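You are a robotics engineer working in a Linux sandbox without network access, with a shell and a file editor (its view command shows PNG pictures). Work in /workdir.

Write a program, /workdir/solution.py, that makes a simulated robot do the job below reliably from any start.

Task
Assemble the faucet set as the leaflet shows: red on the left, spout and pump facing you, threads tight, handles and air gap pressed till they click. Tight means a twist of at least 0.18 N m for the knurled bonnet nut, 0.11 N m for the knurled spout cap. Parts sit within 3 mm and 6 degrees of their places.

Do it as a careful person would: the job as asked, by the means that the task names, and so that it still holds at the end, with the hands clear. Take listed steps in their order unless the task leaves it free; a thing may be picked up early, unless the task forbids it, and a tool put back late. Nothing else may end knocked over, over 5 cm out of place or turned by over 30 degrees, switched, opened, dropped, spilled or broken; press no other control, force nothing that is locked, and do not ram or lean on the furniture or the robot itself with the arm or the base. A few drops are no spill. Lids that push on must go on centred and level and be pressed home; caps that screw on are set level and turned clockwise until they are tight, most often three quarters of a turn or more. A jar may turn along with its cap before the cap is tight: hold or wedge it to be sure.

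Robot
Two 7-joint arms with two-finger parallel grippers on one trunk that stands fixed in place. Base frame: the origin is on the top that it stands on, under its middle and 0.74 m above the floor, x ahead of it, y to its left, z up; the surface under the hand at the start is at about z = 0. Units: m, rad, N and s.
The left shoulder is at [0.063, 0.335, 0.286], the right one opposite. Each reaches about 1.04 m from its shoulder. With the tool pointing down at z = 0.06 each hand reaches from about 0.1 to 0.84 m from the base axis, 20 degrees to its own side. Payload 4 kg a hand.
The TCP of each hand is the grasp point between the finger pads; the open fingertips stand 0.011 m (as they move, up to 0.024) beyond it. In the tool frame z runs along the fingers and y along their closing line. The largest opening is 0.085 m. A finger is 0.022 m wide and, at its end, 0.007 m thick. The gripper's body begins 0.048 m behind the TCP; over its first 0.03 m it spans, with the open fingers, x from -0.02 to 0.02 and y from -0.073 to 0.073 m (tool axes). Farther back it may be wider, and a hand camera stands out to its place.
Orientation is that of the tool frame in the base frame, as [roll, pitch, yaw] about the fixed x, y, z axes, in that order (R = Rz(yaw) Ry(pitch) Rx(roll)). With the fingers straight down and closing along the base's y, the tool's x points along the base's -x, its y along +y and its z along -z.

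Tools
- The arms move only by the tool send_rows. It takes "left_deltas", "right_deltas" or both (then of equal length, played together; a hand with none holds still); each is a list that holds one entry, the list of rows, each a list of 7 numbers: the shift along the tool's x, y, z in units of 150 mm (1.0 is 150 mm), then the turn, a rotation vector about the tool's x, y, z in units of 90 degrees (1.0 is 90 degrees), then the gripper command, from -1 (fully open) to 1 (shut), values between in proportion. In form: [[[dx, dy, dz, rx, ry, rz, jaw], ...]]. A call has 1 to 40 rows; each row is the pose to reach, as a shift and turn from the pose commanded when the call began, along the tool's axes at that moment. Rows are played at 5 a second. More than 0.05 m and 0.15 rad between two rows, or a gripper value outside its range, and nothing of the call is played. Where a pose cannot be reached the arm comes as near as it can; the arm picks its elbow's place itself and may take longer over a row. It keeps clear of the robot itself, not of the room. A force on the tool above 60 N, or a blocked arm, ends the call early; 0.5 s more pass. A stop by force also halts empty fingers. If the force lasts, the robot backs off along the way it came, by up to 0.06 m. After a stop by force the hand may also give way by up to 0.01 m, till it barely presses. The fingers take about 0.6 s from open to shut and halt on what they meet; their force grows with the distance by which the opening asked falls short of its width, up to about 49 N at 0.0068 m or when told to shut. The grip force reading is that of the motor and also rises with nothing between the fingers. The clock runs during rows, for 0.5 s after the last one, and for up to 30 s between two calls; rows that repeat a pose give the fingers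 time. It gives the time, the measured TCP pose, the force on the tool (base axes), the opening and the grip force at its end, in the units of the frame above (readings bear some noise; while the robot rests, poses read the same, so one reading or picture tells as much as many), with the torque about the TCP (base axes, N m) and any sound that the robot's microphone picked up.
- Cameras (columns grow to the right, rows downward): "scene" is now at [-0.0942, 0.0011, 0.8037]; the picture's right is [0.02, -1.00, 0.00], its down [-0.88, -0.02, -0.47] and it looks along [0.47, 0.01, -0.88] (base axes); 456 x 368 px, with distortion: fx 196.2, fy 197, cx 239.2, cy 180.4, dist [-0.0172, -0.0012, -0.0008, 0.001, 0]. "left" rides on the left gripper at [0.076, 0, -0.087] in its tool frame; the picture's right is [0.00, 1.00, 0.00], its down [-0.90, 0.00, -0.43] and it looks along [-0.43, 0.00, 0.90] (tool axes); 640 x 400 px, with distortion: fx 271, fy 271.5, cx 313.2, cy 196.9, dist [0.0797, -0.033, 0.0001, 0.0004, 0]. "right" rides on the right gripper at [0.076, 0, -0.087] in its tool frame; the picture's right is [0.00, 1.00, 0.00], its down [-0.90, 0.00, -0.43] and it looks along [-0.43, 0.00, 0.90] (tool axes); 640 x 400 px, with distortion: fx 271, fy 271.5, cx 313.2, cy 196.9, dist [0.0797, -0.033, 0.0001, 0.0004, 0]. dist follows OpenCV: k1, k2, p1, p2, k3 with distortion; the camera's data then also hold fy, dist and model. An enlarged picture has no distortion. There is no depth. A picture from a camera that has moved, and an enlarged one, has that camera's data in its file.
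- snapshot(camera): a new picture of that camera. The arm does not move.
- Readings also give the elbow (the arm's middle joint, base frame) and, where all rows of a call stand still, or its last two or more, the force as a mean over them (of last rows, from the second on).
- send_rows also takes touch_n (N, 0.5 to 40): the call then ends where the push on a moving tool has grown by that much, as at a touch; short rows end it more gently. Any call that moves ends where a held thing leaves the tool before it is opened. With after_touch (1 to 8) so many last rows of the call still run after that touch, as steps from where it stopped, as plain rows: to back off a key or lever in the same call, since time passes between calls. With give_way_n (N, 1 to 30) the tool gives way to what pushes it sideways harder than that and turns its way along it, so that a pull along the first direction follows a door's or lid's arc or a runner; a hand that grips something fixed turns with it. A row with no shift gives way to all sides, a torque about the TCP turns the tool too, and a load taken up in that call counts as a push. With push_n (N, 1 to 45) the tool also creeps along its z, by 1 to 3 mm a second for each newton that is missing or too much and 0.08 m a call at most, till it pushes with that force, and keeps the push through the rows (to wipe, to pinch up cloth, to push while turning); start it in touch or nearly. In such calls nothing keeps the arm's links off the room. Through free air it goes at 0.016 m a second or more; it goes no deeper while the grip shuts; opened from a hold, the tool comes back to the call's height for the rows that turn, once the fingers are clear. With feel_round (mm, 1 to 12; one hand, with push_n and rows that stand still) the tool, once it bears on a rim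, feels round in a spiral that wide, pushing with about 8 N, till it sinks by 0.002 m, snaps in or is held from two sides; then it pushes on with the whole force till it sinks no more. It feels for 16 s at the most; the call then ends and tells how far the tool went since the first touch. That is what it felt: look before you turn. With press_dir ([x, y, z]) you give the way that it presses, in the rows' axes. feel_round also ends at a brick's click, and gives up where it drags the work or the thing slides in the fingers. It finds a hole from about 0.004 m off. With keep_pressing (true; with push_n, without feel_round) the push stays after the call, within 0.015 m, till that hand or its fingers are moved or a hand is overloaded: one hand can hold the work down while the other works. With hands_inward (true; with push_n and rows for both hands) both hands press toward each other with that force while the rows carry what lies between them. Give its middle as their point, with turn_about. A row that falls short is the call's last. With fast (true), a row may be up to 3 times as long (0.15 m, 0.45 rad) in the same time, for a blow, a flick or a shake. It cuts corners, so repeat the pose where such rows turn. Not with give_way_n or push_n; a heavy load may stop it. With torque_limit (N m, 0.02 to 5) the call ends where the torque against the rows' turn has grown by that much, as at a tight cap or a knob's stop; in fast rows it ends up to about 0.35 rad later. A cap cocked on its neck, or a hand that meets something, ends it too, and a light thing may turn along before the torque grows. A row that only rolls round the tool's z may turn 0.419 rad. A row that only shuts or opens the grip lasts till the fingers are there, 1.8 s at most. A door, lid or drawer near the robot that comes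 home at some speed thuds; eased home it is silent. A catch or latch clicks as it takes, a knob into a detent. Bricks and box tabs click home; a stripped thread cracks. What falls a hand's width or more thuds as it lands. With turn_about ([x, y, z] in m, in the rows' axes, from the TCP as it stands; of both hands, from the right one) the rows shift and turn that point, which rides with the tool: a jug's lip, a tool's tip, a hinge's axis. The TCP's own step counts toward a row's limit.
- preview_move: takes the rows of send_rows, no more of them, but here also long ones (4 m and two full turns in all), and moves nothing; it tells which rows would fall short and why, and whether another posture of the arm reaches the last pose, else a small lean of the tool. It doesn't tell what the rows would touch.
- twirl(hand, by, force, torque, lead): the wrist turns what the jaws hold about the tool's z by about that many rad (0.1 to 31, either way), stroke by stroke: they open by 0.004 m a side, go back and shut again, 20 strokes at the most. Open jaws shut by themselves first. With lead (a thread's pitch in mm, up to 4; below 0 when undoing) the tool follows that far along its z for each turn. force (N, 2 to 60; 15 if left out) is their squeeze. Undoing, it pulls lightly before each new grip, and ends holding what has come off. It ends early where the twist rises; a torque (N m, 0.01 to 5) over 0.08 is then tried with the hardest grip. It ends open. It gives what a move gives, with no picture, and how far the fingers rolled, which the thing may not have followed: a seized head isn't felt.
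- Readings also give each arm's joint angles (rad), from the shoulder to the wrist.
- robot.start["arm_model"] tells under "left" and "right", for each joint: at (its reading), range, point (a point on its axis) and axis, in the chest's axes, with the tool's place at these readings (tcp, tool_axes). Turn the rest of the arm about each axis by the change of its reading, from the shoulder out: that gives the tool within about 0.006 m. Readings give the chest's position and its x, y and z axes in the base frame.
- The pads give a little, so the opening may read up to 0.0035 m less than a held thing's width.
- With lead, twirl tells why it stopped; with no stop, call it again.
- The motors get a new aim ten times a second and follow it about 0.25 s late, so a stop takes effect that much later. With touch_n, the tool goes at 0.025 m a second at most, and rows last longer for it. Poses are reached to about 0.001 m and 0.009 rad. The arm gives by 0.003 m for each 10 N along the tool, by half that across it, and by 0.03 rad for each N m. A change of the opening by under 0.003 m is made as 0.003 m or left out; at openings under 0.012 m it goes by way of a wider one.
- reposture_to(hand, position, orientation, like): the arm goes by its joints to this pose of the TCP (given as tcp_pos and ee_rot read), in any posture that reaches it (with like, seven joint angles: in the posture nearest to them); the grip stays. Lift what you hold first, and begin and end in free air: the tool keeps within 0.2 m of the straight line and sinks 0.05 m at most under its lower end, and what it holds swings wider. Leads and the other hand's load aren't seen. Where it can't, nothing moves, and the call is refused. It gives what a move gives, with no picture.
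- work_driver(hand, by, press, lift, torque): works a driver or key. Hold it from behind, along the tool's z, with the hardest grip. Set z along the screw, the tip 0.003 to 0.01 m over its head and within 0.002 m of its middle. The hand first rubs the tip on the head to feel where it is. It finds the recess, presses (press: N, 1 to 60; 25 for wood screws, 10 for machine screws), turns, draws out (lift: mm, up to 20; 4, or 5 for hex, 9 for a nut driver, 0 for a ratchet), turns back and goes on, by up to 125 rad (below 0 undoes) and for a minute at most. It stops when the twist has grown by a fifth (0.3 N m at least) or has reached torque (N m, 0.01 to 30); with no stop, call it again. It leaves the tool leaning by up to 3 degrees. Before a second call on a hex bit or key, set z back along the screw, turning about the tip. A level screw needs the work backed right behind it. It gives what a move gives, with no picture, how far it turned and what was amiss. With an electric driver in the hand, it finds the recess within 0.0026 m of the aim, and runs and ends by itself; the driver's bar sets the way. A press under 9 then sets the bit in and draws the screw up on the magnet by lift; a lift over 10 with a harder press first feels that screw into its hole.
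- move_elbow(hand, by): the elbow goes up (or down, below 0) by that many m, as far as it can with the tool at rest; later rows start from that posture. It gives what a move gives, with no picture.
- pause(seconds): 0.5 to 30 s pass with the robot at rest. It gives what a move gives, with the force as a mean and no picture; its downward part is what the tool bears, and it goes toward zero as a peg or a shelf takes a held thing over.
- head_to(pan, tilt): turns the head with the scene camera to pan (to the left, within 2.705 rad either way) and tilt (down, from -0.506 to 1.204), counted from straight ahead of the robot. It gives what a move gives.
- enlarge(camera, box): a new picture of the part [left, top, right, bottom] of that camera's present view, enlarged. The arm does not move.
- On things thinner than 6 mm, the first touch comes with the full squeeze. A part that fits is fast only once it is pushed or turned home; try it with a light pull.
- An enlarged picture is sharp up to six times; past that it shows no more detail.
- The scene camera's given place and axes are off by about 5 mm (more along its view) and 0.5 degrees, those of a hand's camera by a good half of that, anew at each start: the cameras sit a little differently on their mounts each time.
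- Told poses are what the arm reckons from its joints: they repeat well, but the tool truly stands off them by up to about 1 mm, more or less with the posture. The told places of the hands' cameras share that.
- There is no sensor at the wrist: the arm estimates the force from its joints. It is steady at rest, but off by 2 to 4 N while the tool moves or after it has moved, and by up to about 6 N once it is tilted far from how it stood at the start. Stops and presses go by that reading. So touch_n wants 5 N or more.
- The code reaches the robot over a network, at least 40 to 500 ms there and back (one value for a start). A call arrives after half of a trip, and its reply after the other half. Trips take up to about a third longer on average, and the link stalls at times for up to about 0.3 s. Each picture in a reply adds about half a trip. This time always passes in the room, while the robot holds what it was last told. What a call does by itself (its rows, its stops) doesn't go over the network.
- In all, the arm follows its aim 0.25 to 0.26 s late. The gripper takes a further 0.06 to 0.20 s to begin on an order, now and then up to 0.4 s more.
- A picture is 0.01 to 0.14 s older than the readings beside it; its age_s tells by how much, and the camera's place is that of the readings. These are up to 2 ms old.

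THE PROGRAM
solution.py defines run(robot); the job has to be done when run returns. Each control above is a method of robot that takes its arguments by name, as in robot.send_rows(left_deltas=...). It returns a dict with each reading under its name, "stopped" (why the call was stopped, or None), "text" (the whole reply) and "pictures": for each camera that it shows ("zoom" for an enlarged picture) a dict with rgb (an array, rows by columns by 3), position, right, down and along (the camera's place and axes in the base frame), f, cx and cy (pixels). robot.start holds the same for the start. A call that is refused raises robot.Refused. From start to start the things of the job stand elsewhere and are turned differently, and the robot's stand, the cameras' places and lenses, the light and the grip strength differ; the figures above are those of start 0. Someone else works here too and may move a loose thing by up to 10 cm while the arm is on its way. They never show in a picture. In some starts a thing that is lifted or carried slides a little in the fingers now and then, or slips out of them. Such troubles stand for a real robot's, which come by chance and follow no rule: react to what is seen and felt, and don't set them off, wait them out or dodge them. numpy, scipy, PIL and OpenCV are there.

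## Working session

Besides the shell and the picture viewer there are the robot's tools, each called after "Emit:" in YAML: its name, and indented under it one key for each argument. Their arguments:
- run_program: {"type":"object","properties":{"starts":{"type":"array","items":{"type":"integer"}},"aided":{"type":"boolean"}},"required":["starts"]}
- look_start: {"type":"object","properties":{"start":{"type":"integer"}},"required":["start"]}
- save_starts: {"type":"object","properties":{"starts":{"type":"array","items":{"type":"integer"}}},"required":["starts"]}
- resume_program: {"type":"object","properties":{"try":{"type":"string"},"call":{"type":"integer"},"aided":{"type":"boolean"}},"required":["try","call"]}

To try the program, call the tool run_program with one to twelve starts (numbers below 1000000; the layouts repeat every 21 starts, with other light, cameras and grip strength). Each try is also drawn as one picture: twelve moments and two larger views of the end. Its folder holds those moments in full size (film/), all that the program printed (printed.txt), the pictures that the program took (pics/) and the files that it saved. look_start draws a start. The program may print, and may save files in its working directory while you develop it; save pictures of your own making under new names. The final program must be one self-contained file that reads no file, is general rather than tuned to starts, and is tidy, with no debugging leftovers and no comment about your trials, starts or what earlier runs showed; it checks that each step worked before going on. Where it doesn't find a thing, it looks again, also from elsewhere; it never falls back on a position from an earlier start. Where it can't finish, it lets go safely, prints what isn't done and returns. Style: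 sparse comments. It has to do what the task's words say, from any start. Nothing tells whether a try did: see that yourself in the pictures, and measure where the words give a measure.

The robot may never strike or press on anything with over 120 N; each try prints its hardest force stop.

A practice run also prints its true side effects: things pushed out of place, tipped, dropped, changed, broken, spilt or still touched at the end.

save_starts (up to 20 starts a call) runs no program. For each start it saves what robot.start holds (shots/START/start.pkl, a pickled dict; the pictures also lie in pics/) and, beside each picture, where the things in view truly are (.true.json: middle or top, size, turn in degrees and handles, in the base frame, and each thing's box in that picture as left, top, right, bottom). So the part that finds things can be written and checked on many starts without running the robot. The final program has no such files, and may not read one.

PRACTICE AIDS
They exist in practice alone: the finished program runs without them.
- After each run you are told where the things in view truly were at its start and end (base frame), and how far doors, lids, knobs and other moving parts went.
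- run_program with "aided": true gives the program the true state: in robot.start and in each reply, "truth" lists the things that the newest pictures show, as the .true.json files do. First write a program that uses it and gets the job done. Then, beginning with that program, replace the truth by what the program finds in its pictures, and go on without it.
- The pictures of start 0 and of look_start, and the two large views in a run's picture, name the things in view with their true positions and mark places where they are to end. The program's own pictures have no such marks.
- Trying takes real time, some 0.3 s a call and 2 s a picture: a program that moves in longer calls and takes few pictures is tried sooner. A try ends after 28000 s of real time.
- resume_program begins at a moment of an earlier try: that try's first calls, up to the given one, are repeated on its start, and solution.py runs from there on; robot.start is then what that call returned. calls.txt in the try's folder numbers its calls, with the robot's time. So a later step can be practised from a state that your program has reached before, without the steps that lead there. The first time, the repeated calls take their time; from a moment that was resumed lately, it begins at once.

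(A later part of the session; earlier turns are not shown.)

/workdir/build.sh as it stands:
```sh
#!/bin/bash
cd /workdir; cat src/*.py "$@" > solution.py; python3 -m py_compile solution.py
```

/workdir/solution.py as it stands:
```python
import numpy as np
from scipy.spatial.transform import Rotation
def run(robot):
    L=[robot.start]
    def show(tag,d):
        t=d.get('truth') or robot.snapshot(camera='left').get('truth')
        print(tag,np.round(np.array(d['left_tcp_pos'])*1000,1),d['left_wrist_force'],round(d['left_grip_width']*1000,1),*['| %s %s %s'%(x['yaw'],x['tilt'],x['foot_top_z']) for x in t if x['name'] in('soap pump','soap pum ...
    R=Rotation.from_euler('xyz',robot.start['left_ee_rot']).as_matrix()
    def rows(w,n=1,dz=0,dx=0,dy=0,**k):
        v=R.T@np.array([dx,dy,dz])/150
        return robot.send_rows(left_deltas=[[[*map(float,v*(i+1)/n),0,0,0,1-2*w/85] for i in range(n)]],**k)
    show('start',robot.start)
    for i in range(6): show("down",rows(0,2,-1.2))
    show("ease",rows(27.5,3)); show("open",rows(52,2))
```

```bash
cd /workdir && cat src/50_bench.py
```

```text
# ---------------------------------------------------------------- the bench and plans on it

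CELL, CORNER, CELLS = 0.002, np.array([-0.2, -1.0]), (600, 1000)
ROOF = 0.064                # the deck's underside
LEVELS = (0, 0.084, 0.104)  # the tops of bench, deck and deck plate
TAKE_RISE, PUT_RISE = 0.14, 0.06
TAKE_GAPS = (0.007, 0.0035)


def cells(points):
    at = np.clip(((points[..., :2] - CORNER) / CELL).astype(int), 0, np.array(CELLS) - 1)
    return at[..., 0], at[..., 1]


def disc(radius):
    return cv2.getStructuringElement(cv2.MORPH_ELLIPSE, (2 * round(radius / CELL) + 1,) * 2)


class Relief:
    """The height of everything on the bench, also widened by several margins."""
    MARGINS = (0, 0.002, 0.004, 0.008, 0.014, 0.024)
    PRICES = (np.inf, 16, 6, 2.5, 0.8, 0.25, 0)

    def __init__(self, ground, points):
        self.ground, self.points = ground, points
        self.layers = self.widened(points)
        self.top = self.layers[0]

    def widened(self, points):
        top = self.ground.copy()
        np.maximum.at(top, cells(points), points[:, 2].astype(np.float32))
        return [cv2.dilate(top, disc(margin)) for margin in self.MARGINS]

    def floors(self):
        """The layers of what is lower than the deck."""
        return self.widened(self.points[self.points[:, 2] < ROOF - 0.0005])

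    def sunk(self, points, margin):
        return (self.layers[self.MARGINS.index(margin)][cells(points)] - points[..., 2]).max(initial=-1)

    def touching(self, points):
        return (self.layers[1][cells(points)] > points[..., 2]).sum()

    def price(self, points, tucked=False):
        """The price of the least margin round the points; tucked ones may be under the deck."""
        at, z = cells(points), points[..., 2] - 0.001
        for i, margin in enumerate(self.MARGINS):
            clear = self.layers[i][at] < z
            if tucked:
                clear |= (self.floors[i][at] < z) & (z < ROOF - 0.003 - margin)
            if not clear.all():
                return self.PRICES[i]
        return 0


@dataclasses.dataclass
class Stance:
    """A tool pose to work at, with the poses and posture to come from."""
    cost: float = np.inf
    tool: np.ndarray = None
    entry: np.ndarray = None
    hover: np.ndarray = None
    posture: np.ndarray = None
    opening: float = OPEN


@dataclasses.dataclass
class Move:
    """A way to take a part and slide it free; with a width of 0, to push it with shut fingers."""
    cost: float = np.inf
    arm: Arm = None
    width: float = 0.0
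    take: Stance = None
    slide: np.ndarray = None
    seats: bool = False


def cheapest(options):
    return min(options, key=lambda option: option.cost, default=Stance())


class Bench:
    def __init__(self, arms):
        self.arms, self.parts, self.pose = arms, catalogue(), None
        self.valve, self.deck, self.jig = valve_shape(), deck_shape(), jig_shape()
        self.misses = []    # arms with tool poses at which something went wrong
        axes = [c + CELL * (np.arange(n) + 0.5) for c, n in zip(CORNER, CELLS)]
        self.grid = np.stack(np.meshgrid(*axes, 0, indexing='ij'), -1)[:, :, 0].astype(np.float32)
        self.bare, self.cluttered = np.zeros((2, *CELLS), bool)
        feet = [np.zeros(3)] + [arm.links.shoulder for arm in arms]
        away = np.min([np.linalg.norm(self.grid[..., :2] - foot[:2], axis=2) for foot in feet], axis=0)
        self.body, self.shaded = Relief((away < 0.048) * np.float32(0.36), -EZ[None]), away < 0.1

    def place(self, part):
        return self.pose @ shift(0, *np.array(part.place) * MM) @ turn(EZ, part.facing)

    def seated(self, part, rise=0.0):
        """The part's pose, put straight over its place but turned as it is."""
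        return pose(self.place(part)[:3, 3] + EZ * rise) @ turn(EZ, yaw_of(part.pose))

    def things(self, *without):
        fixed = [(shape, self.pose) for shape in (self.valve, self.deck, self.jig) if self.pose is not None]
        return fixed + [(p.shape, p.pose) for p in self.parts if p not in without and p.pose is not None]

    def covers(self, points, margin=0.0):
        """Whether the points are over the bench."""
        return (np.abs(apply(inv(self.pose), points)[..., :2]) < np.array([0.44, 0.64]) - margin).all(-1)

    def under(self, points):
        """Which of the points are under the deck, or nearly."""
        return (np.abs(apply(inv(self.pose), points)) < (0.066, 0.226, ROOF)).all(-1)

    def levels(self, point):
        """The heights on which a part at this point may lie."""
        x, y = np.abs(apply(inv(self.pose), point)[:2])
        return LEVELS[:1 + (x < 0.063 and y < 0.223) + (x < 0.031 and y < 0.133)]

    def level(self, part):
        return min(self.levels(part.middle), key=lambda level: abs(level - part.points()[:, 2].min()))

    def locate(self, part, T):
        if not part.order:
            x = inv(T)[:3, :3] @ (EX if abs(T[2, 2]) > 0.95 else np.cross(EZ, T[:3, 2]))
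            T = T @ turn(EZ, np.arctan2(x[1], x[0]))
        part.pose, footprint = T, np.zeros(CELLS, np.uint8)
        footprint[cells(part.points())] = 1
        self.cluttered &= cv2.dilate(footprint, disc(0.012)) == 0

    def amid_clutter(self, points):
        """Whether the points lie on an unknown thing that is much bigger than they are."""
        labels, at = ndimage.label(self.cluttered)[0], cells(points)
        counts = np.bincount(labels[at], minlength=2)
        label = counts[1:].argmax() + 1
        return counts[label] > 0.5 * len(points) and (labels == label).sum() > 4 * len(set(zip(*at)))

    def note(self, view):
        """Marks where the view shows bare bench, and where something that is no known thing."""
        at, _, inside = view.pixels(self.grid)
        known = np.minimum(view.robot, view.depths(self.things()))
        k = 2 * int(0.004 * view.f / view.eye[2, 3]) + 1
        inside &= (cv2.erode(known, np.ones((k, k), np.uint8))[at] > 8) & self.covers(self.grid)
        wood = view.colours[WOOD][at] > 0.4
        steep = np.linalg.norm(self.grid[..., :2] - view.eye[:2, 3], axis=2) < 0.5 * view.eye[2, 3]
        self.cluttered[inside] = (~wood & (steep | ~self.bare))[inside]
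        self.bare[inside] = ~self.cluttered[inside]

    def clutter(self):
        """Heights for unknown things: those that hide the far edge are tall, and a wide one is the leaning leaflet."""
        if self.pose is None:
            return np.zeros(CELLS, np.float32)
        mask = cv2.morphologyEx((self.cluttered & ~self.shaded).astype(np.uint8), cv2.MORPH_OPEN, disc(0.006))
        mask = ndimage.binary_fill_holes(mask).astype(np.uint8)
        _, labels, stats, _ = cv2.connectedComponentsWithStats(mask)
        wide = (stats[labels, cv2.CC_STAT_WIDTH] * CELL > 0.25) & (mask > 0)
        run = np.zeros(CELLS, np.float32)
        for i in np.flatnonzero(wide.any(1)):
            run[i] = wide[i] * (CELL + ndimage.maximum_filter1d(run[i - 1], 2 * (i % 2) + 1))
        tall = np.isin(labels, labels[(mask > 0) & ~self.covers(self.grid + EX * 0.02)])
        return np.select([wide, tall], [np.minimum(0.02 + 2.3 * run, 0.29), 0.29], mask * 0.08).astype(np.float32)

    def relief(self, without=None, columns=True):
        points = [apply(T, shape.skin[:, :3]) for shape, T in self.things(without)]
        return Relief(np.maximum(self.body.top * columns, self.clutter()), np.vstack(points + [-EZ]))

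    def room(self, relief, height):
        """How good each cell is to work at: far from all that is higher than height, and in easy reach."""
        taken = (relief.top > height) | ~self.covers(self.grid, 0.03)
        room = np.minimum(cv2.distanceTransform((~taken).astype(np.uint8), cv2.DIST_L2, 5) * CELL, 0.13)
        reach = np.array([np.linalg.norm(self.grid[..., :2] - arm.links.shoulder[:2], axis=2) for arm in self.arms])
        room -= 0.2 * np.maximum(0.22 - self.grid[..., 0], 0)
        return room - 0.3 * np.maximum(np.abs(reach - 0.47) - 0.14, 0).min(0) - 0.02 * reach.max(0)

    def entry(self, T, opening):
        """The pose from which the last of the way to T runs along the fingers, and whether it leads under the deck."""
        fingers = finger_shape(opening).hull(0.01)
        if T[2, 3] > ROOF + 0.02 or not self.under(apply(T, fingers)).any():
            return T @ shift(z=-0.035), False
        ways = [T @ shift(z=-depth) for depth in (0.035, 0.055, 0.075, 0.1)]
        return next((way for way in ways if not self.under(apply(way, fingers)).any()), ways[-1]), True

    def missed(self, arm, T):
        return sum(other is arm and near(T, miss, 0.03, 0.45) for other, miss in self.misses)

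    def stance(self, arm, relief, T, width, rise, gaps=(0.0035,)):
        """What it costs the arm to come down from rise above T and work there."""
        if T[2, 2] > 0.05:
            return Stance()
        options, (entry, tucked) = [], self.entry(T, min(width + 2 * gaps[0], OPEN) if width else 0)
        for room in gaps:
            hand = hand_points(opening := min(width + 2 * room, OPEN) if width else 0)
            price = relief.price(apply(T, hand), tucked)
            if price < np.inf:
                price = max(price, relief.price(apply((T + entry) / 2, hand), tucked), relief.price(apply(entry, hand)))
            options.append((price + 300 * (gaps[0] - room), opening))
        price, opening = min(options)
        q, strain = arm.links.inverse(T) if price < np.inf else (None, 0)
        if q is None:
            return Stance()
        forearm = np.linspace(*arm.links.forward(q)[1][1:], 8)[:, None] + circle(1, 1) * 0.035 - EZ * 0.05
        if relief.sunk(forearm, 0.024) > 0:
            return Stance()
        price += 0.6 * (np.pi - lean_of(T)) ** 2 + 20 * max(np.linalg.norm(T[:3, 3] - arm.links.shoulder) - 0.68, 0)
        price += 4 * self.missed(arm, T)
        inward = unit((arm.links.shoulder - T[:3, 3]) * [1, 1, 0])
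        for nearer in (0, 0.04):
            hover = at_height(pose(inward * nearer) @ entry, T[2, 3] + rise)
            above, more = arm.links.inverse(hover, q, 1.0)
            if above is not None and np.abs(above - q).max() < 1.0:
                return Stance(price + (strain + more) / 2 + 50 * nearer, T, entry, hover, above, opening)
        return Stance()

    def slides(self, part, relief):
        """The shifts, shortest first, after which the part can be lifted clear of the deck."""
        points, under = part.points(0.005), self.under
        if not under(points).any() or points[:, 2].min() > 0.015:
            return [np.zeros(3)]
        found = []
        for way in circle(1, 0.39):
            steps = np.outer(np.arange(0.01, 0.16, 0.005), way)
            paths = points + steps[:, None] + EZ * 0.004
            blocked = under(paths).any(1)
            if not blocked[-1]:
                count = np.argmin(blocked) + 2
                path = paths[:count][~under(paths[:count])]
                inward = np.diff(under(paths[:count]).sum(1)).max(initial=0) > 3
                if not inward and relief.sunk(path, 0.002) < 0:
                    found.append(steps[:count][-1])
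        return sorted(found, key=np.linalg.norm)

    def take(self, arm, relief, part, T, grip, slides=(np.zeros(3),)):
        best = cheapest(self.stance(arm, relief, T @ S @ grip.tool, grip.width, TAKE_RISE, TAKE_GAPS) for S in part.twins)
        for slide in slides if best.cost < np.inf else ():
            if relief.price(apply(pose(slide) @ best.tool, hand_points(grip.width))) < np.inf:
                return Move(grip.cost + best.cost, arm, grip.width, best, slide)
        return Move()

    def seatings(self, part, relief):
        """The poses in which the part may go on, each with the price of turning it afterwards."""
        place = self.place(part)
        found = [(0, place @ S) for S in part.twins]
        jutting = part.shape.hull()[np.linalg.norm(part.shape.hull()[:, :2], axis=1) > 0.03]
        for way in (1, -1) if part.order == 1 else ():
            yaws = itertools.takewhile(lambda yaw: relief.sunk(apply(place @ turn(EZ, yaw), jutting), 0.008) < 0,
                                       way * np.arange(15, 166, 15) * DEG)
            found += [(2 + abs(yaw), place @ turn(EZ, yaw)) for yaw in list(yaws)[1::2]]
        return found + [(price + 1, shift(z=part.sinks * MM) @ T) for price, T in found if part.sinks]

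    def layings(self, part, relief, held=None):
        """Poses in which the part may be let go on the bench, each with the price of going on from it."""
        found, merit = [], self.room(relief, 0)
        seaters = self.puts(part, relief, [grip for grip in part.grips if grip.seats], self.seatings(part, relief),
                            part.entry * MM + PUT_RISE)
        ways = [part.resting(rest) for rest in part.rests] + ([] if held is None else [downward() @ held])
        for _ in range(4):
            spot = self.grid[np.unravel_index(merit.argmax(), CELLS)].astype(float)
            merit[np.linalg.norm(self.grid - spot, axis=2) < 0.15] = -1
            for (i, T), yaw in itertools.product(enumerate(ways), np.arange(0, 2 * np.pi, np.pi / 4)):
                goal = part.shape.standing(pose(spot) @ turn(EZ, yaw) @ T)
                price = relief.price(apply(goal, part.shape.hull(0.008)) + EZ * 0.003)
                if price < 1:
                    onward = self.best_move(part, goal, relief, seaters).cost if i < len(part.rests) else np.inf
                    price += min(onward, 20 + 3 * lean_of(T) + 10 * (i == len(part.rests)))
                    twins = part.twins[::1 if part.order else 2] if 0.3 < lean_of(T) < 2.8 else [pose()]
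                    found += [(price + 800 * rise, shift(z=rise) @ goal @ S) for S in twins
                              for rise in ([0] if held is None else [0, 0.004, 0.012, 0.03])]
        return found

    def put(self, arm, relief, tool, width, goals, rise):
        best = Stance()
        for price, goal in sorted(goals, key=lambda option: option[0]):
            if price < best.cost:
                stance = self.stance(arm, relief, goal @ tool, width, rise)
                best = cheapest([best, dataclasses.replace(stance, cost=stance.cost + price)])
        return best

    def puts(self, part, relief, grips, goals, rise):
        """The arms and grips that get the part to one of the goals, the cheapest first."""
        found = [(self.put(arm, relief, grip.tool, grip.width, goals, rise).cost, arm, grip)
                 for arm, grip in itertools.product(self.arms, grips)]
        return sorted((option for option in found if option[0] < np.inf), key=lambda option: option[0] + option[2].cost)

    def best_move(self, part, T, relief, puts, slides=(np.zeros(3),)):
        best = Move()
        for price, arm, grip in puts:
            if price + grip.cost < best.cost:
                move = self.take(arm, relief, part, T, grip, slides)
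                best = cheapest([best, dataclasses.replace(move, cost=move.cost + price)])
        return best

    def pushers(self, part, way, aside):
        """Poses of the shut hand behind the part, or in one of its holes, for a push that way."""
        points, middle = part.points(0.004), part.middle * [1, 1, 0] + aside * np.cross(EZ, way)
        across = (points - middle) @ np.cross(EZ, way)
        ahead = ((points - middle) @ way)[np.abs(across) < 0.006]
        if not len(ahead) or aside and np.ptp(across) < 0.06:
            return
        behind = ahead.min()
        leans = [pose()] + [turn(axis, lean * DEG) for axis in circle(1, 1) for lean in (15, 30, 45)]
        for side, lean in itertools.product(range(4), leans):
            T = lean @ downward(np.arctan2(way[1], way[0]) + side * np.pi / 2) @ shift(z=-tip_reach(0))
            T = shift(z=-apply(T, hand_points(0))[:, 2].min()) @ T
            for back, up in itertools.product((0.017, 0.026), (0.003, 0.007)):
                yield pose(middle + way * (behind - back) + EZ * up) @ T, back - 0.011
            for hook in part.hooks if lean_of(lean) == 0 and lean_of(part.pose) < 0.1 else ():
                yield pose(apply(part.pose, hook) * [1, 1, 0] + EZ * 0.014) @ T, 0

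    def nudges(self, part, relief, aside):
        """Pushes with shut fingers, so far aside of its middle, priced by the room that they leave the part."""
        everything, room, points = self.relief(), self.room(relief, 0.03), part.points(0.004) + EZ * 0.002

        def gain(step):
            return room[cells(points + step)].mean() - room[cells(points)].mean()

        for way in circle(1, 0.39):
            steps = list(itertools.takewhile(lambda step: relief.touching(points + step) <= relief.touching(points),
                                             np.outer(np.arange(0.015, 0.24, 0.01), way)))
            tried = sum(np.linalg.norm(part.middle - at) < 0.015 and way @ other > 0.7 for at, other in part.pushes)
            push, drag = (max(some, key=gain, default=0 * way) for some in (steps[:7], steps))
            for (T, run_up), arm in itertools.product(self.pushers(part, way, aside) if gain(drag) > 0.004 else (), self.arms):
                take = self.stance(arm, everything if run_up else relief, T, 0, TAKE_RISE)
                for step in np.outer((1, 0.75, 0.5), push if run_up else drag) if take.cost < np.inf else ():
                    stroke = step + way * run_up
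                    price = relief.price(apply(T, hand_points(0)) + np.linspace(0 * way, stroke, 10)[:, None])
                    if price < np.inf and gain(step) > 0.003 and arm.links.inverse(pose(stroke) @ T)[0] is not None:
                        yield Move(take.cost + price + 6 * tried - 150 * gain(step), arm, 0, take, stroke)

    def plan(self, part, seat=True):
        """The best way to take the part to its place or, failing that, to a better one on the bench."""
        relief = self.relief(part)
        slides = self.slides(part, relief)
        grips = [grip for grip in part.grips
                 if any(self.take(arm, relief, part, part.pose, grip, slides).cost < np.inf for arm in self.arms)]
        puts = self.puts(part, relief, [grip for grip in grips if grip.seats and seat], self.seatings(part, relief),
                         part.entry * MM + PUT_RISE)
        best = dataclasses.replace(self.best_move(part, part.pose, relief, puts, slides), seats=True)
        if grips and best.cost > 12:
            puts = self.puts(part, relief, grips, self.layings(part, relief), PUT_RISE)
            move = self.best_move(part, part.pose, relief, puts, slides)
            best = move if move.cost + 6 < best.cost else best
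        if best.cost < np.inf and best.take.cost < 15:
            return best
        pushes = (cheapest(self.nudges(part, relief, aside * MM)) for aside in (0, 12, -12, 24, -24))
        return next((move for move in pushes if move.cost < np.inf), best)

    def neighbour(self, part):
        """The loose part that lies nearest to this one, if it is near enough to be in the way."""
        tree = cKDTree(part.points(0.006))
        gaps = {p: tree.query(p.points(0.006))[0].min() for p in self.parts
                if p is not part and p.pose is not None and not p.fitted}
        return min((p for p in gaps if gaps[p] < 0.07), key=gaps.get, default=None)

    def follow(self, move, part, before):
        """The move, adapted to where the part is now seen; None if it no longer suits."""
        tool = move.take.tool
        T = min((part.pose @ S @ inv(before) @ tool for S in part.twins), key=lambda T: gap(T, tool)[1])
        take = self.stance(move.arm, self.relief(part), T, move.width, TAKE_RISE, TAKE_GAPS)
        if near(T, tool, 0.02, 0.3) and take.cost < move.take.cost + (20 if near(T, tool, 0.003, 0.1) else 4):
            return dataclasses.replace(move, take=take)
        return None
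```

```bash
cd /workdir && cat src/60_worker.py
```

```text
# ---------------------------------------------------------------- moving and looking

class Worker:
    """Moves the hands over the bench and keeps its picture of the bench up to date."""

    def __init__(self, robot):
        self.cell = Cell(robot)
        self.arms = self.cell.arms
        self.bench = Bench(self.arms)
        self.active = None
        self.posts = []     # the survey's stations: arm, tool pose, posture, and views with the points that they show

    def lifted(self, arm, arcs):
        """The arcs, lifted over whatever stands in their way; first those that keep low and off the robot's columns."""
        relief, options = self.bench.relief(arm.load, columns=False), []
        hand = np.vstack([hand_points(arm.width), hand_points(arm.opening)])
        load = apply(arm.held, arm.load.shape.hull()) if arm.load else np.zeros((0, 3))
        for arc in arcs:
            lifts = [max(relief.sunk(apply(T, np.vstack([hand, load])), 0.024) + 0.02, 0) for T in arc]
            route = [shift(z=lift) @ T for lift, T in zip(ndimage.maximum_filter1d(lifts, 3), arc)]
            brushes = sum(self.bench.body.sunk(apply(T, hand), 0.024) > 0 for T in route)
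            strikes = sum(self.bench.body.sunk(apply(T, load), 0.008) > 0 for T in route)
            options.append((max(*lifts, 0.15) + 0.03 * brushes + strikes, route))
        return [route for _, route in sorted(options, key=lambda option: option[0])]

    def routes(self, arm, T, q):
        """Ways to T along arcs of the joints."""
        half = (arm.joints + q) / 2
        middle = arm.links.forward(half)[0]
        vias = [arm.links.inverse(pose((0.42, y, 0.33), R), half, 1.0)[0] for y in (middle[1, 3] / 2, 0.25 * arm.side)
                for R in (middle[:3, :3], downward(yaw_of(middle))[:3, :3])]
        arcs = [[arm.links.forward(a + (b - a) * t)[0] for a, b in zip(postures, postures[1:])
                 for t in np.linspace(0, 1, int(np.abs(b - a).max() / 0.08) + 2)]
                for postures in [(arm.joints, q)] + [(arm.joints, via, q) for via in vias if via is not None]]
        return [route + [T] for route in self.lifted(arm, [[arm.aim, *arc[1:-1], T] for arc in arcs])]

    def escapes(self, arm):
        """Short ways out of a corner, towards open space."""
        way = (0.42, 0.2 * arm.side, 0.42) - arm.aim[:3, 3]
        out = unit((arm.aim[:3, 3] - arm.links.shoulder) * [1, 1, 0])
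        steps = [way * (0.45, 0.45, 0.8), 0.1 * out + 0.03 * EZ, 0.1 * EX + 0.03 * EZ, 0.1 * unit(way * [1, 1, 0]), 0.08 * EZ]
        return self.lifted(arm, [[pose(step * t) @ arm.aim for t in np.linspace(0, 1, 6)] for step in steps])

    def travel(self, arm, T, q, opening=OPEN):
        def move(*poses, step=0.045):
            arrived = arm.line(*poses, step=step)
            if self.cell.reading['stopped']:
                raise Trouble('the arm met something on its way')
            return arrived

        if self.active not in (None, arm):
            self.park(self.active)
        self.active = arm
        move(*self.lifted(arm, [[arm.aim]])[0], step=0.03)
        if not arm.load:
            arm.opening = opening
        for _ in range(4):
            route = next(filter(arm.reaches, self.routes(arm, T, q)), None)
            if route and move(*route):
                break
            move(*next(filter(arm.reaches, self.escapes(arm)), [arm.aim]))
        else:
            if not (arm.jump(at_height(T, max(T[2, 3], 0.4)), q) and move(T)):
                self.bench.misses.append((arm, T))
                raise Trouble('the arm did not get there')
        if np.abs(arm.joints - q).max() > 0.8:
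            arm.jump(T, q)

    def park(self, arm):
        T = shift(0.2, 0.62 * arm.side, 0.42) @ downward(0.6 * arm.side)
        self.active = arm
        self.travel(arm, T, arm.links.inverse(T, arm.joints)[0])
        self.active = None

    def look(self, arm, points, *ignored):
        """A view of the points, knowing what hides them: the robot, its load and other things."""
        picture = self.cell.photograph(arm.name, arm.pose @ arm.camera, points)
        view = View(picture, arm.pose @ arm.camera, self.cell.wood[arm.name])
        if arm.load:
            arm.load.pose = arm.pose @ arm.held
        view.robot = view.depths([(finger_shape(arm.width), arm.pose), (limb_shape(600), pose()),
                                  *self.arms[0].limbs, *self.arms[1].limbs])
        things, k = view.depths(self.bench.things(*ignored)), 2 * int(0.003 * view.f / view.project(points)[1].mean()) + 1
        view.front = np.min([view.robot, things, cv2.erode(things, np.ones((k, k), np.uint8)) + 0.01], axis=0)
        return view

    def overlook(self, point, height, arms=None, yaws=range(-180, 180, 30), slant=pose()):
        """Brings a camera to a new place over the point, looking down past the fingers; gives its arm."""
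        relief, options = self.bench.relief(), []
        for arm, yaw, lean, more in itertools.product(arms or self.arms, yaws, (0, 10, 20, 30), (0, 0.08)):
            inward = unit((arm.links.shoulder - point) * [1, 1, 0])
            T = (pose(point) @ slant @ turn(np.cross(EZ, inward), lean * DEG) @ shift(z=height + more)
                 @ downward(yaw * DEG, -13 * DEG) @ pose(-arm.camera[:3, 3]))
            q, strain = arm.links.inverse(T, arm.joints)
            hand, other = apply(T, hand_points(OPEN)), arm.links.shoulder[:2] * [1, -1]
            if q is not None and relief.sunk(hand, 0.024) < -0.02 and np.linalg.norm(hand[:, :2] - other, axis=1).min() > 0.09:
                cost = strain + lean / 10 + 60 * more + 0.1 * np.abs(q - arm.joints).sum() + (arm is not self.active)
                options.append((cost + 9 * (near(T, arm.pose, 0.06, 1.0) + self.bench.missed(arm, T)), arm, T, q))
        if not options:
            raise Trouble('no camera gets there')
        _, arm, T, q = min(options, key=lambda option: option[0])
        self.travel(arm, T, q)
        return arm

    def find_deck(self):
        """Finds the deck roughly, with the head's camera."""
        bench, whole = self.bench, Shape(2)
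        whole.skin = np.vstack([bench.deck.skin, bench.valve.skin[::4]])
        for pan in (0.0, 0.45, -0.45):
            self.cell.call('head_to', pan=pan, tilt=1.05)
            eye = eye_of(self.cell.call('snapshot', camera='scene')['pictures']['scene'])
            middle = eye[:3, 3] - eye[:3, 2] * eye[2, 3] / eye[2, 2]
            picture = self.cell.photograph('scene', eye, box_around(middle, (0.21, 0.42, 0)))
            view = View(picture, eye_of(picture), self.cell.wood['scene'])
            for _, T in Plan(view, middle, (0.25, 0.4)).search(whole, pose(), np.arange(-45, 46, 3) * DEG, 2):
                T = fit(view, [(bench.valve, T), (bench.deck, T)], spreads(6, 6, 2, 0.1, 0.1, 2), T) @ T
                colour, share = colouring(view, bench.valve, T)
                if agreement(view, [(bench.valve, T)]) * colour > 0.3 and share > 0.9:
                    bench.pose = shift(*T[:2, 3]) @ turn(EZ, yaw_of(T))
                    return
        raise Trouble('the deck is not to be seen')

    def find_mount(self, arm):
        """Finds how the camera sits on the hand, from the edges of the open pads."""
        for x in (-0.15, -0.12, 0.1):
            self.overlook(apply(self.bench.pose, (x, 0.3 * arm.side, 0)), 0.42, [arm])
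            view = self.look(arm, apply(arm.pose, box_around((0, 0, 0), (0.012, OPEN / 2 + 0.015, 0.02))))
            view.front, tool, pads = view.depths([]), arm.pose, pad_shape(arm.width)
            frame, spread = pose(tool[:3, 3], view.eye[:3, :3]), spreads(2, 2, 3, 0.25, 0.25, 0.25)
            starts = [pose(depth * MM * view.eye[:3, 2]) @ tool for depth in (0, -4, 4)]
            seen = [fit(view, [(pads, T)], spread, frame, rounds=(1, 0.4, 0.15, 0, 0)) @ T for T in starts]
            scores = [agreement(view, [(pads, T)], 0) for T in seen]
            if max(scores) > 0.6:
                arm.camera = inv(seen[np.argmax(scores)]) @ view.eye
                return
        raise Trouble('the hand camera does not show its fingers')

    def sight_deck(self, arm):
        """The deck's x, y and yaw, as the arm's camera sees them from opposite sides."""
        bench = self.bench
        for yaw in (0, 180):
            self.overlook(apply(bench.pose, (0, 0, 0.1)), 0.3, [arm], range(yaw - 45, yaw + 46, 15))
            view = self.look(arm, apply(bench.pose, box_around((0, 0, 0.11), (0.05, 0.21, 0.03))))
            view.front = view.robot
            T = bench.pose
            for far, angle in ((5, 2.5), (2, 1), (0.7, 0.3)):
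                T = fit(view, [(bench.valve, T), (bench.deck, T)], spreads(far, far, 0.3, 0.05, 0.05, angle), T) @ T
            if agreement(view, [(bench.valve, T), (bench.deck, T)]) > 0.5:
                yield *T[:2, 3], yaw_of(T)

    def guesses(self, view, parts, fallen=False):
        """Poses of the parts in the view, each with its merit."""
        bench, plan, found = self.bench, Plan(view, *view.footprint()), []
        levels = LEVELS if fallen and view.pixels(apply(bench.pose, bench.deck.hull(0.02)))[2].any() else LEVELS[:1]
        lies = [(part, level, shift(z=level) @ part.resting(rest)) for part in parts
                for rest in part.rests[:None if fallen else part.usual] for level in levels]
        for part, level, T in lies + [(part, 0, T) for part in parts for T in part.stands]:
            for score, guess in plan.search(part.shape, T, part.yaws(T), 3):
                points = apply(guess, part.shape.hull())
                if level not in bench.levels(points.mean(0)):
                    continue
                seen = match(view, part.shape, [(guess, spreads(3, 3, 0.5, 0.3, 0.3, 4))], rounds=(1, 0))
                if seen.plausible(0.42) and seen.share > 0.15:
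                    refuted = any(np.linalg.norm(seen.pose[:3, 3] - place) < 0.025 for place in part.refuted)
                    doubt = 0.2 * (refuted or bench.amid_clutter(points)) + 0.1 * (level > 0)
                    found.append((seen.likeness * (score * seen.colour * seen.share) ** 0.3 - doubt, part, seen.pose, view))
        return found

    def identify(self, guesses, least=0.36):
        """Gives each part the best pose that no other explains better."""
        for merit, part, T, view in sorted(guesses, key=lambda guess: -guess[0]):
            if part.pose is None and merit > least:
                points, others = apply(T, part.shape.hull(0.006)), [p for p in self.bench.parts if p.pose is not None]
                covered = view.depths([(p.shape, p.pose) for p in others if not p.fitted])[view.pixels(points)[0]] < 8
                if covered.mean() < 0.6 and all((cKDTree(p.points(0.006)).query(points)[0] < 0.008).mean() < 0.25
                                                for p in others):
                    self.bench.locate(part, T)

    def survey(self):
        bench, decks, self.posts = self.bench, [], []
        self.find_deck()
        for arm in self.arms:
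            self.find_mount(arm)
            decks += self.sight_deck(arm)
            if decks:
                x, y, yaw = np.mean(decks, axis=0)
                bench.pose = shift(x, y) @ turn(EZ, yaw)
            for y in (0.15 * arm.side, 0.43 * arm.side):
                self.overlook(apply(bench.pose, (0.02, y, 0)), 0.47, [arm], [90 * arm.side + d for d in (0, -10, 10)])
                boxes = [apply(bench.pose, box_around((x, y, 0), (0.25, 0.17, 0))) for x in (-0.1, 0.16)]
                self.posts.append((arm, arm.aim, arm.joints, [(self.look(arm, box), box) for box in boxes]))
        if not decks:
            raise Trouble('the valve body is not where it seemed to be')
        views = [view for *_, sights in self.posts for view, _ in sights]
        self.identify([guess for view in views for guess in self.guesses(view, bench.parts)])
        for view in views:
            bench.note(view)
            parts = view.depths([(p.shape, p.pose) for p in bench.parts if p.pose is not None])
            view.tones[cv2.erode(parts, np.ones((7, 7), np.uint8)) < 8] = 9
            view.colours = None

    def revisits(self, parts, around):
        """Guesses from the survey's stations, the nearest first; fallen parts count only where something has changed."""
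        for arm, T, q, sights in sorted(self.posts, key=lambda post: abs(post[3][0][1][:, 1].mean() - around[1])):
            self.travel(arm, T, q)
            found = []
            for earlier, box in sights:
                view = self.look(arm, box)
                found += self.guesses(view, parts)
                view.keep_new(earlier)
                found += self.guesses(view, parts, True)
            yield found

    def scans(self, parts, around):
        """Guesses from all over the bench and in under the deck, the likeliest places first."""
        bench = self.bench
        looks = [((x, y, 0), 0.44, 0, 0.18) for x in (-0.22, 0.04, 0.28) for y in (-0.45, -0.15, 0.15, 0.45)]
        looks += [((0.04 * side, y, 0), 0.34, 42 * side, 0.12) for side in (-1, 1) for y in (-0.11, 0.11)]
        looks = [(apply(bench.pose, point), *rest) for point, *rest in looks]
        looks.sort(key=lambda look: bench.bare[cells(box_around(look[0], (0.08, 0.1, 0)))].mean() + abs(look[2])
                   if around is None else np.linalg.norm(look[0] - around))
        for point, height, slant, half in looks:
            with contextlib.suppress(Trouble):
                arm = self.overlook(point, height, slant=turn(bench.pose[:3, 1], slant * DEG))
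                view = self.look(arm, box_around(point, (half, half, 0)))
                yield self.guesses(view, parts, True)
                bench.note(view)

    def seek(self, part):
        """Looks for the part, however it lies; a doubtful find counts only after a whole round."""
        part.lose()
        parts = [p for p in self.bench.parts if p.pose is None and (p is part or p.last is None)]
        for search in [self.revisits] * (part.last is not None) + [self.scans]:
            found = []
            for guesses in search(parts, part.last):
                found += guesses
                self.identify(found, 0.62)
                if part.pose is not None:
                    return
            self.identify(found)
            if part.pose is not None:
                return
        raise Trouble(f'the {part.name} is nowhere to be seen')

    def tumbles(self, view, part):
        """Fits of the part in each way that it can lie, where the view shows its middle."""
        eye, middle, level = view.eye[:3, 3], part.middle, self.bench.level(part)
        if part.order == 1:
            rolled = part.settled(part.pose @ turn(EZ, np.pi), level)
            yield match(view, part.shape, [(rolled, spreads(4, 4, 0.3, 0.3, 0.3, 10))])
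        for rest in part.rests:
            T = shift(z=level) @ part.resting(rest)
            over = eye + (middle - eye) * (eye - apply(T, part.shape.hull().mean(0)))[2] / (eye - middle)[2]
            yaws = part.yaws(T)
            for yaw in yaws[::len(yaws) // 14 + 1]:
                yield match(view, part.shape, [(shift(*over[:2]) @ turn(EZ, yaw) @ T, spreads(4, 4, 0.3, 0.3, 0.3, 10))])

    def confirm(self, arm, part):
        """Looks closely at the part where it was last seen; tells whether it is there."""
        bench, close = self.bench, spreads(3, 3, 0.3, 0.3, 0.3, 3)
        view = self.look(arm, box_around(part.points(0.01), 0.02 if part.handled else 0.008), part)
        flat = part.settled(part.pose, bench.level(part))
        trials = [(flat, close)] * int(near(flat, part.pose, 0.008, 10 * DEG))
        trials += [(part.pose, close), (part.pose, spreads(4, 4, 2, 5, 5, 5))]
        seen = match(view, part.shape, trials + [(part.pose, spreads(8, 8, 5, 12, 12, 12))] * part.handled)
        if part.order == 2 and seen.edge < 0.75:
            # A long plate also fits fairly well when it is off along its length.
            slid = [part.settled(seen.pose, bench.level(part)) @ shift(x * MM) for x in (0, 15, -15, 30, -30, 45, -45)]
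            seen = match(view, part.shape, [(seen.pose, close)] + [(T, spreads(5, 5, 0.3, 0.3, 0.3, 3)) for T in slid])
        if part.handled:
            other = match(view, part.shape, [(max(self.tumbles(view, part), key=lambda seen: seen.weight).pose, close)])
            seen = other if other.weight > seen.weight + 0.2 and other.plausible() else seen
        for twin in [p for p in bench.parts if p.plain and part.plain and p is not part and not p.fitted]:
            other = match(view, twin.shape, [(at_height(seen.pose, 0), spreads(5, 5, 0.5, 0.3, 0.3, 3))])
            if other.plausible(max(seen.edge + 0.1, 0.6)):
                bench.locate(twin, other.pose)
                return False
        if there := seen.plausible(0.5) and seen.weight > (4.2 if part.plain else 2.5) * np.sqrt(seen.share):
            bench.locate(part, seen.pose)
            flat = part.settled(part.pose, level := bench.level(part))
            if part.points()[:, 2].min() < level - 0.001 and near(flat, part.pose, 0.004, 4 * DEG):
                bench.locate(part, flat)
        return there

    def spot(self, arm, part):
        """Looks at the part and its surroundings, and for it if it has gone; tells whether it is in view."""
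        if not self.confirm(arm, part):
            part.lose(refute=True)
            self.seek(part)
            return False
        self.bench.note(self.look(arm, box_around(part.points(0.02), (0.11, 0.11, 0)), part))
        return True

    def sight_leaning(self, part):
        """The part's pose if it stands in its socket and the two lean in their hole, else None."""
        place, socket = self.bench.place(part), part.socket
        mouth, both = at_height(place, LEVELS[1])[:3, 3], part.shape.joined(socket.shape, (socket.place[1] - part.place[1]) * MM)
        view = self.look(self.overlook(mouth, 0.27), box_around(mouth + EZ * 0.035, (0.07, 0.07, 0.035)), part, socket)
        leans = [pose()] + [about(mouth, turn(axis, 28 * DEG)) @ shift(z=0.015) for axis in circle(1, 0.7)]
        starts = [lean @ place @ turn(EZ, yaw * DEG) for lean in leans for yaw in range(0, 360, 30)]
        seen = max((match(view, both, [(T, spreads(5, 5, 5, 8, 8, 10))]) for T in starts), key=lambda seen: seen.weight)
        seen = match(view, part.shape, [(seen.pose, spreads(2, 2, 2, 3, 3, 3))]) if seen.weight > 4 else seen
        return seen.pose if seen.plausible(0.55) and seen.weight > 4 else None

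    def sight_load(self, arm):
        """Measures how the part sits in the fingers."""
        part = arm.load
        points = apply(arm.held, part.shape.hull(0.008))
        view, tool = self.look(arm, apply(arm.pose, box_around(points[np.abs(points[:, 0]) < 0.08], 0.008)), part), arm.pose
        frame, spread = tool @ shift(z=0.008), spreads(1.5, 0.5, 2, 0.5, 3, 0.5)
        fresh = arm.shown is None
        before = arm.held if fresh else arm.shown
        trials = [(tool @ before, spreads(1.5, 0.7, 1.5, 0.4, 1, 0.7) if fresh else spread / 30), (tool @ before, spread)]
        trials += [(frame @ turn(EY, tilt * DEG) @ inv(frame) @ tool @ before, 2.5 * spread) for tilt in (0, 15, -15, 35, -35)]
        seen = match(view, part.shape, trials, frame, 0.08)
        if seen.share < 0.15:
            return
        changed = fresh or seen.trial > 0
        if seen.trial > 1:
            seen = match(view, part.shape, [(seen.pose, spread)], frame)
            changed = seen.weight > 3
        if seen.edge < 0.4 or seen.colour < 0.1:
            raise Trouble('it cannot be made out in the fingers')
        if changed:
            # The camera judges distance poorly, so a change along its line of sight counts for less.
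            arm.shown, grasp = inv(tool) @ seen.pose, EZ * 0.008
            ray, moved = unit(grasp - arm.camera[:3, 3]), (apply(arm.shown @ inv(before), grasp) - grasp) / MM
            doubt = np.diag([1.5, 0.3, 0.5] if fresh else [2, 1, 2]) + np.outer(*[np.cross(ray, np.cross(moved, ray))] * 2)
            noise = 0.04 * np.eye(3) + (3 if fresh else 1) * np.outer(ray, ray)
            unheeded = noise @ np.linalg.solve(doubt + noise, moved) * MM
            arm.held = pose((arm.held - before)[:3, 3] - unheeded) @ arm.shown
        part.pose = tool @ arm.held

    def sight_place(self, arm, part, error=pose(), doubt=1.5):
        """By how much the part's place, as the camera sees it from here, is off its reckoned pose."""
        bench = self.bench
        centre = bench.place(part)[:3, 3] + EZ * part.entry * MM / 2
        view = self.look(arm, box_around(centre, (0.035, 0.035, 0.015 + part.entry * MM / 2)))
        firm = [p for p in bench.parts if p.fitted and p is not part and p.order not in (1, 2)]
        view.front = np.minimum(view.robot, view.depths([(p.shape, p.pose) for p in bench.parts
                                                         if p not in firm and p.pose is not None]))
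        things = [(bench.valve, bench.pose), (bench.deck, bench.pose)] + [(p.shape, p.pose) for p in firm]
        found = fit(view, [(shape, error @ T) for shape, T in things],
                    spreads(doubt, doubt, 0.2, 0.02, 0.02, 0.1), pose(centre)) @ error
        return found if agreement(view, [(shape, found @ T) for shape, T in things]) > 0.4 else error
```

```bash
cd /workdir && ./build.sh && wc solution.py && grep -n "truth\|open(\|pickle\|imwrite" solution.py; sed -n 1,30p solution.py
```

```text
  2195  13703 111267 solution.py
"""Assembles the kitchen faucet set in the order of its leaflet."""
import contextlib
import dataclasses
import functools
import itertools
import re

import cv2
import numpy as np
from scipy import ndimage
from scipy.optimize import least_squares
from scipy.spatial import cKDTree
from scipy.spatial.transform import Rotation

MM = 0.001
DEG = np.pi / 180
EX, EY, EZ = np.eye(3)


class Trouble(Exception):
    """A step did not work out and may be tried again."""


class Lost(Trouble):
    """The part is no longer in the fingers."""


# ---------------------------------------------------------------- poses

def unit(v):
```

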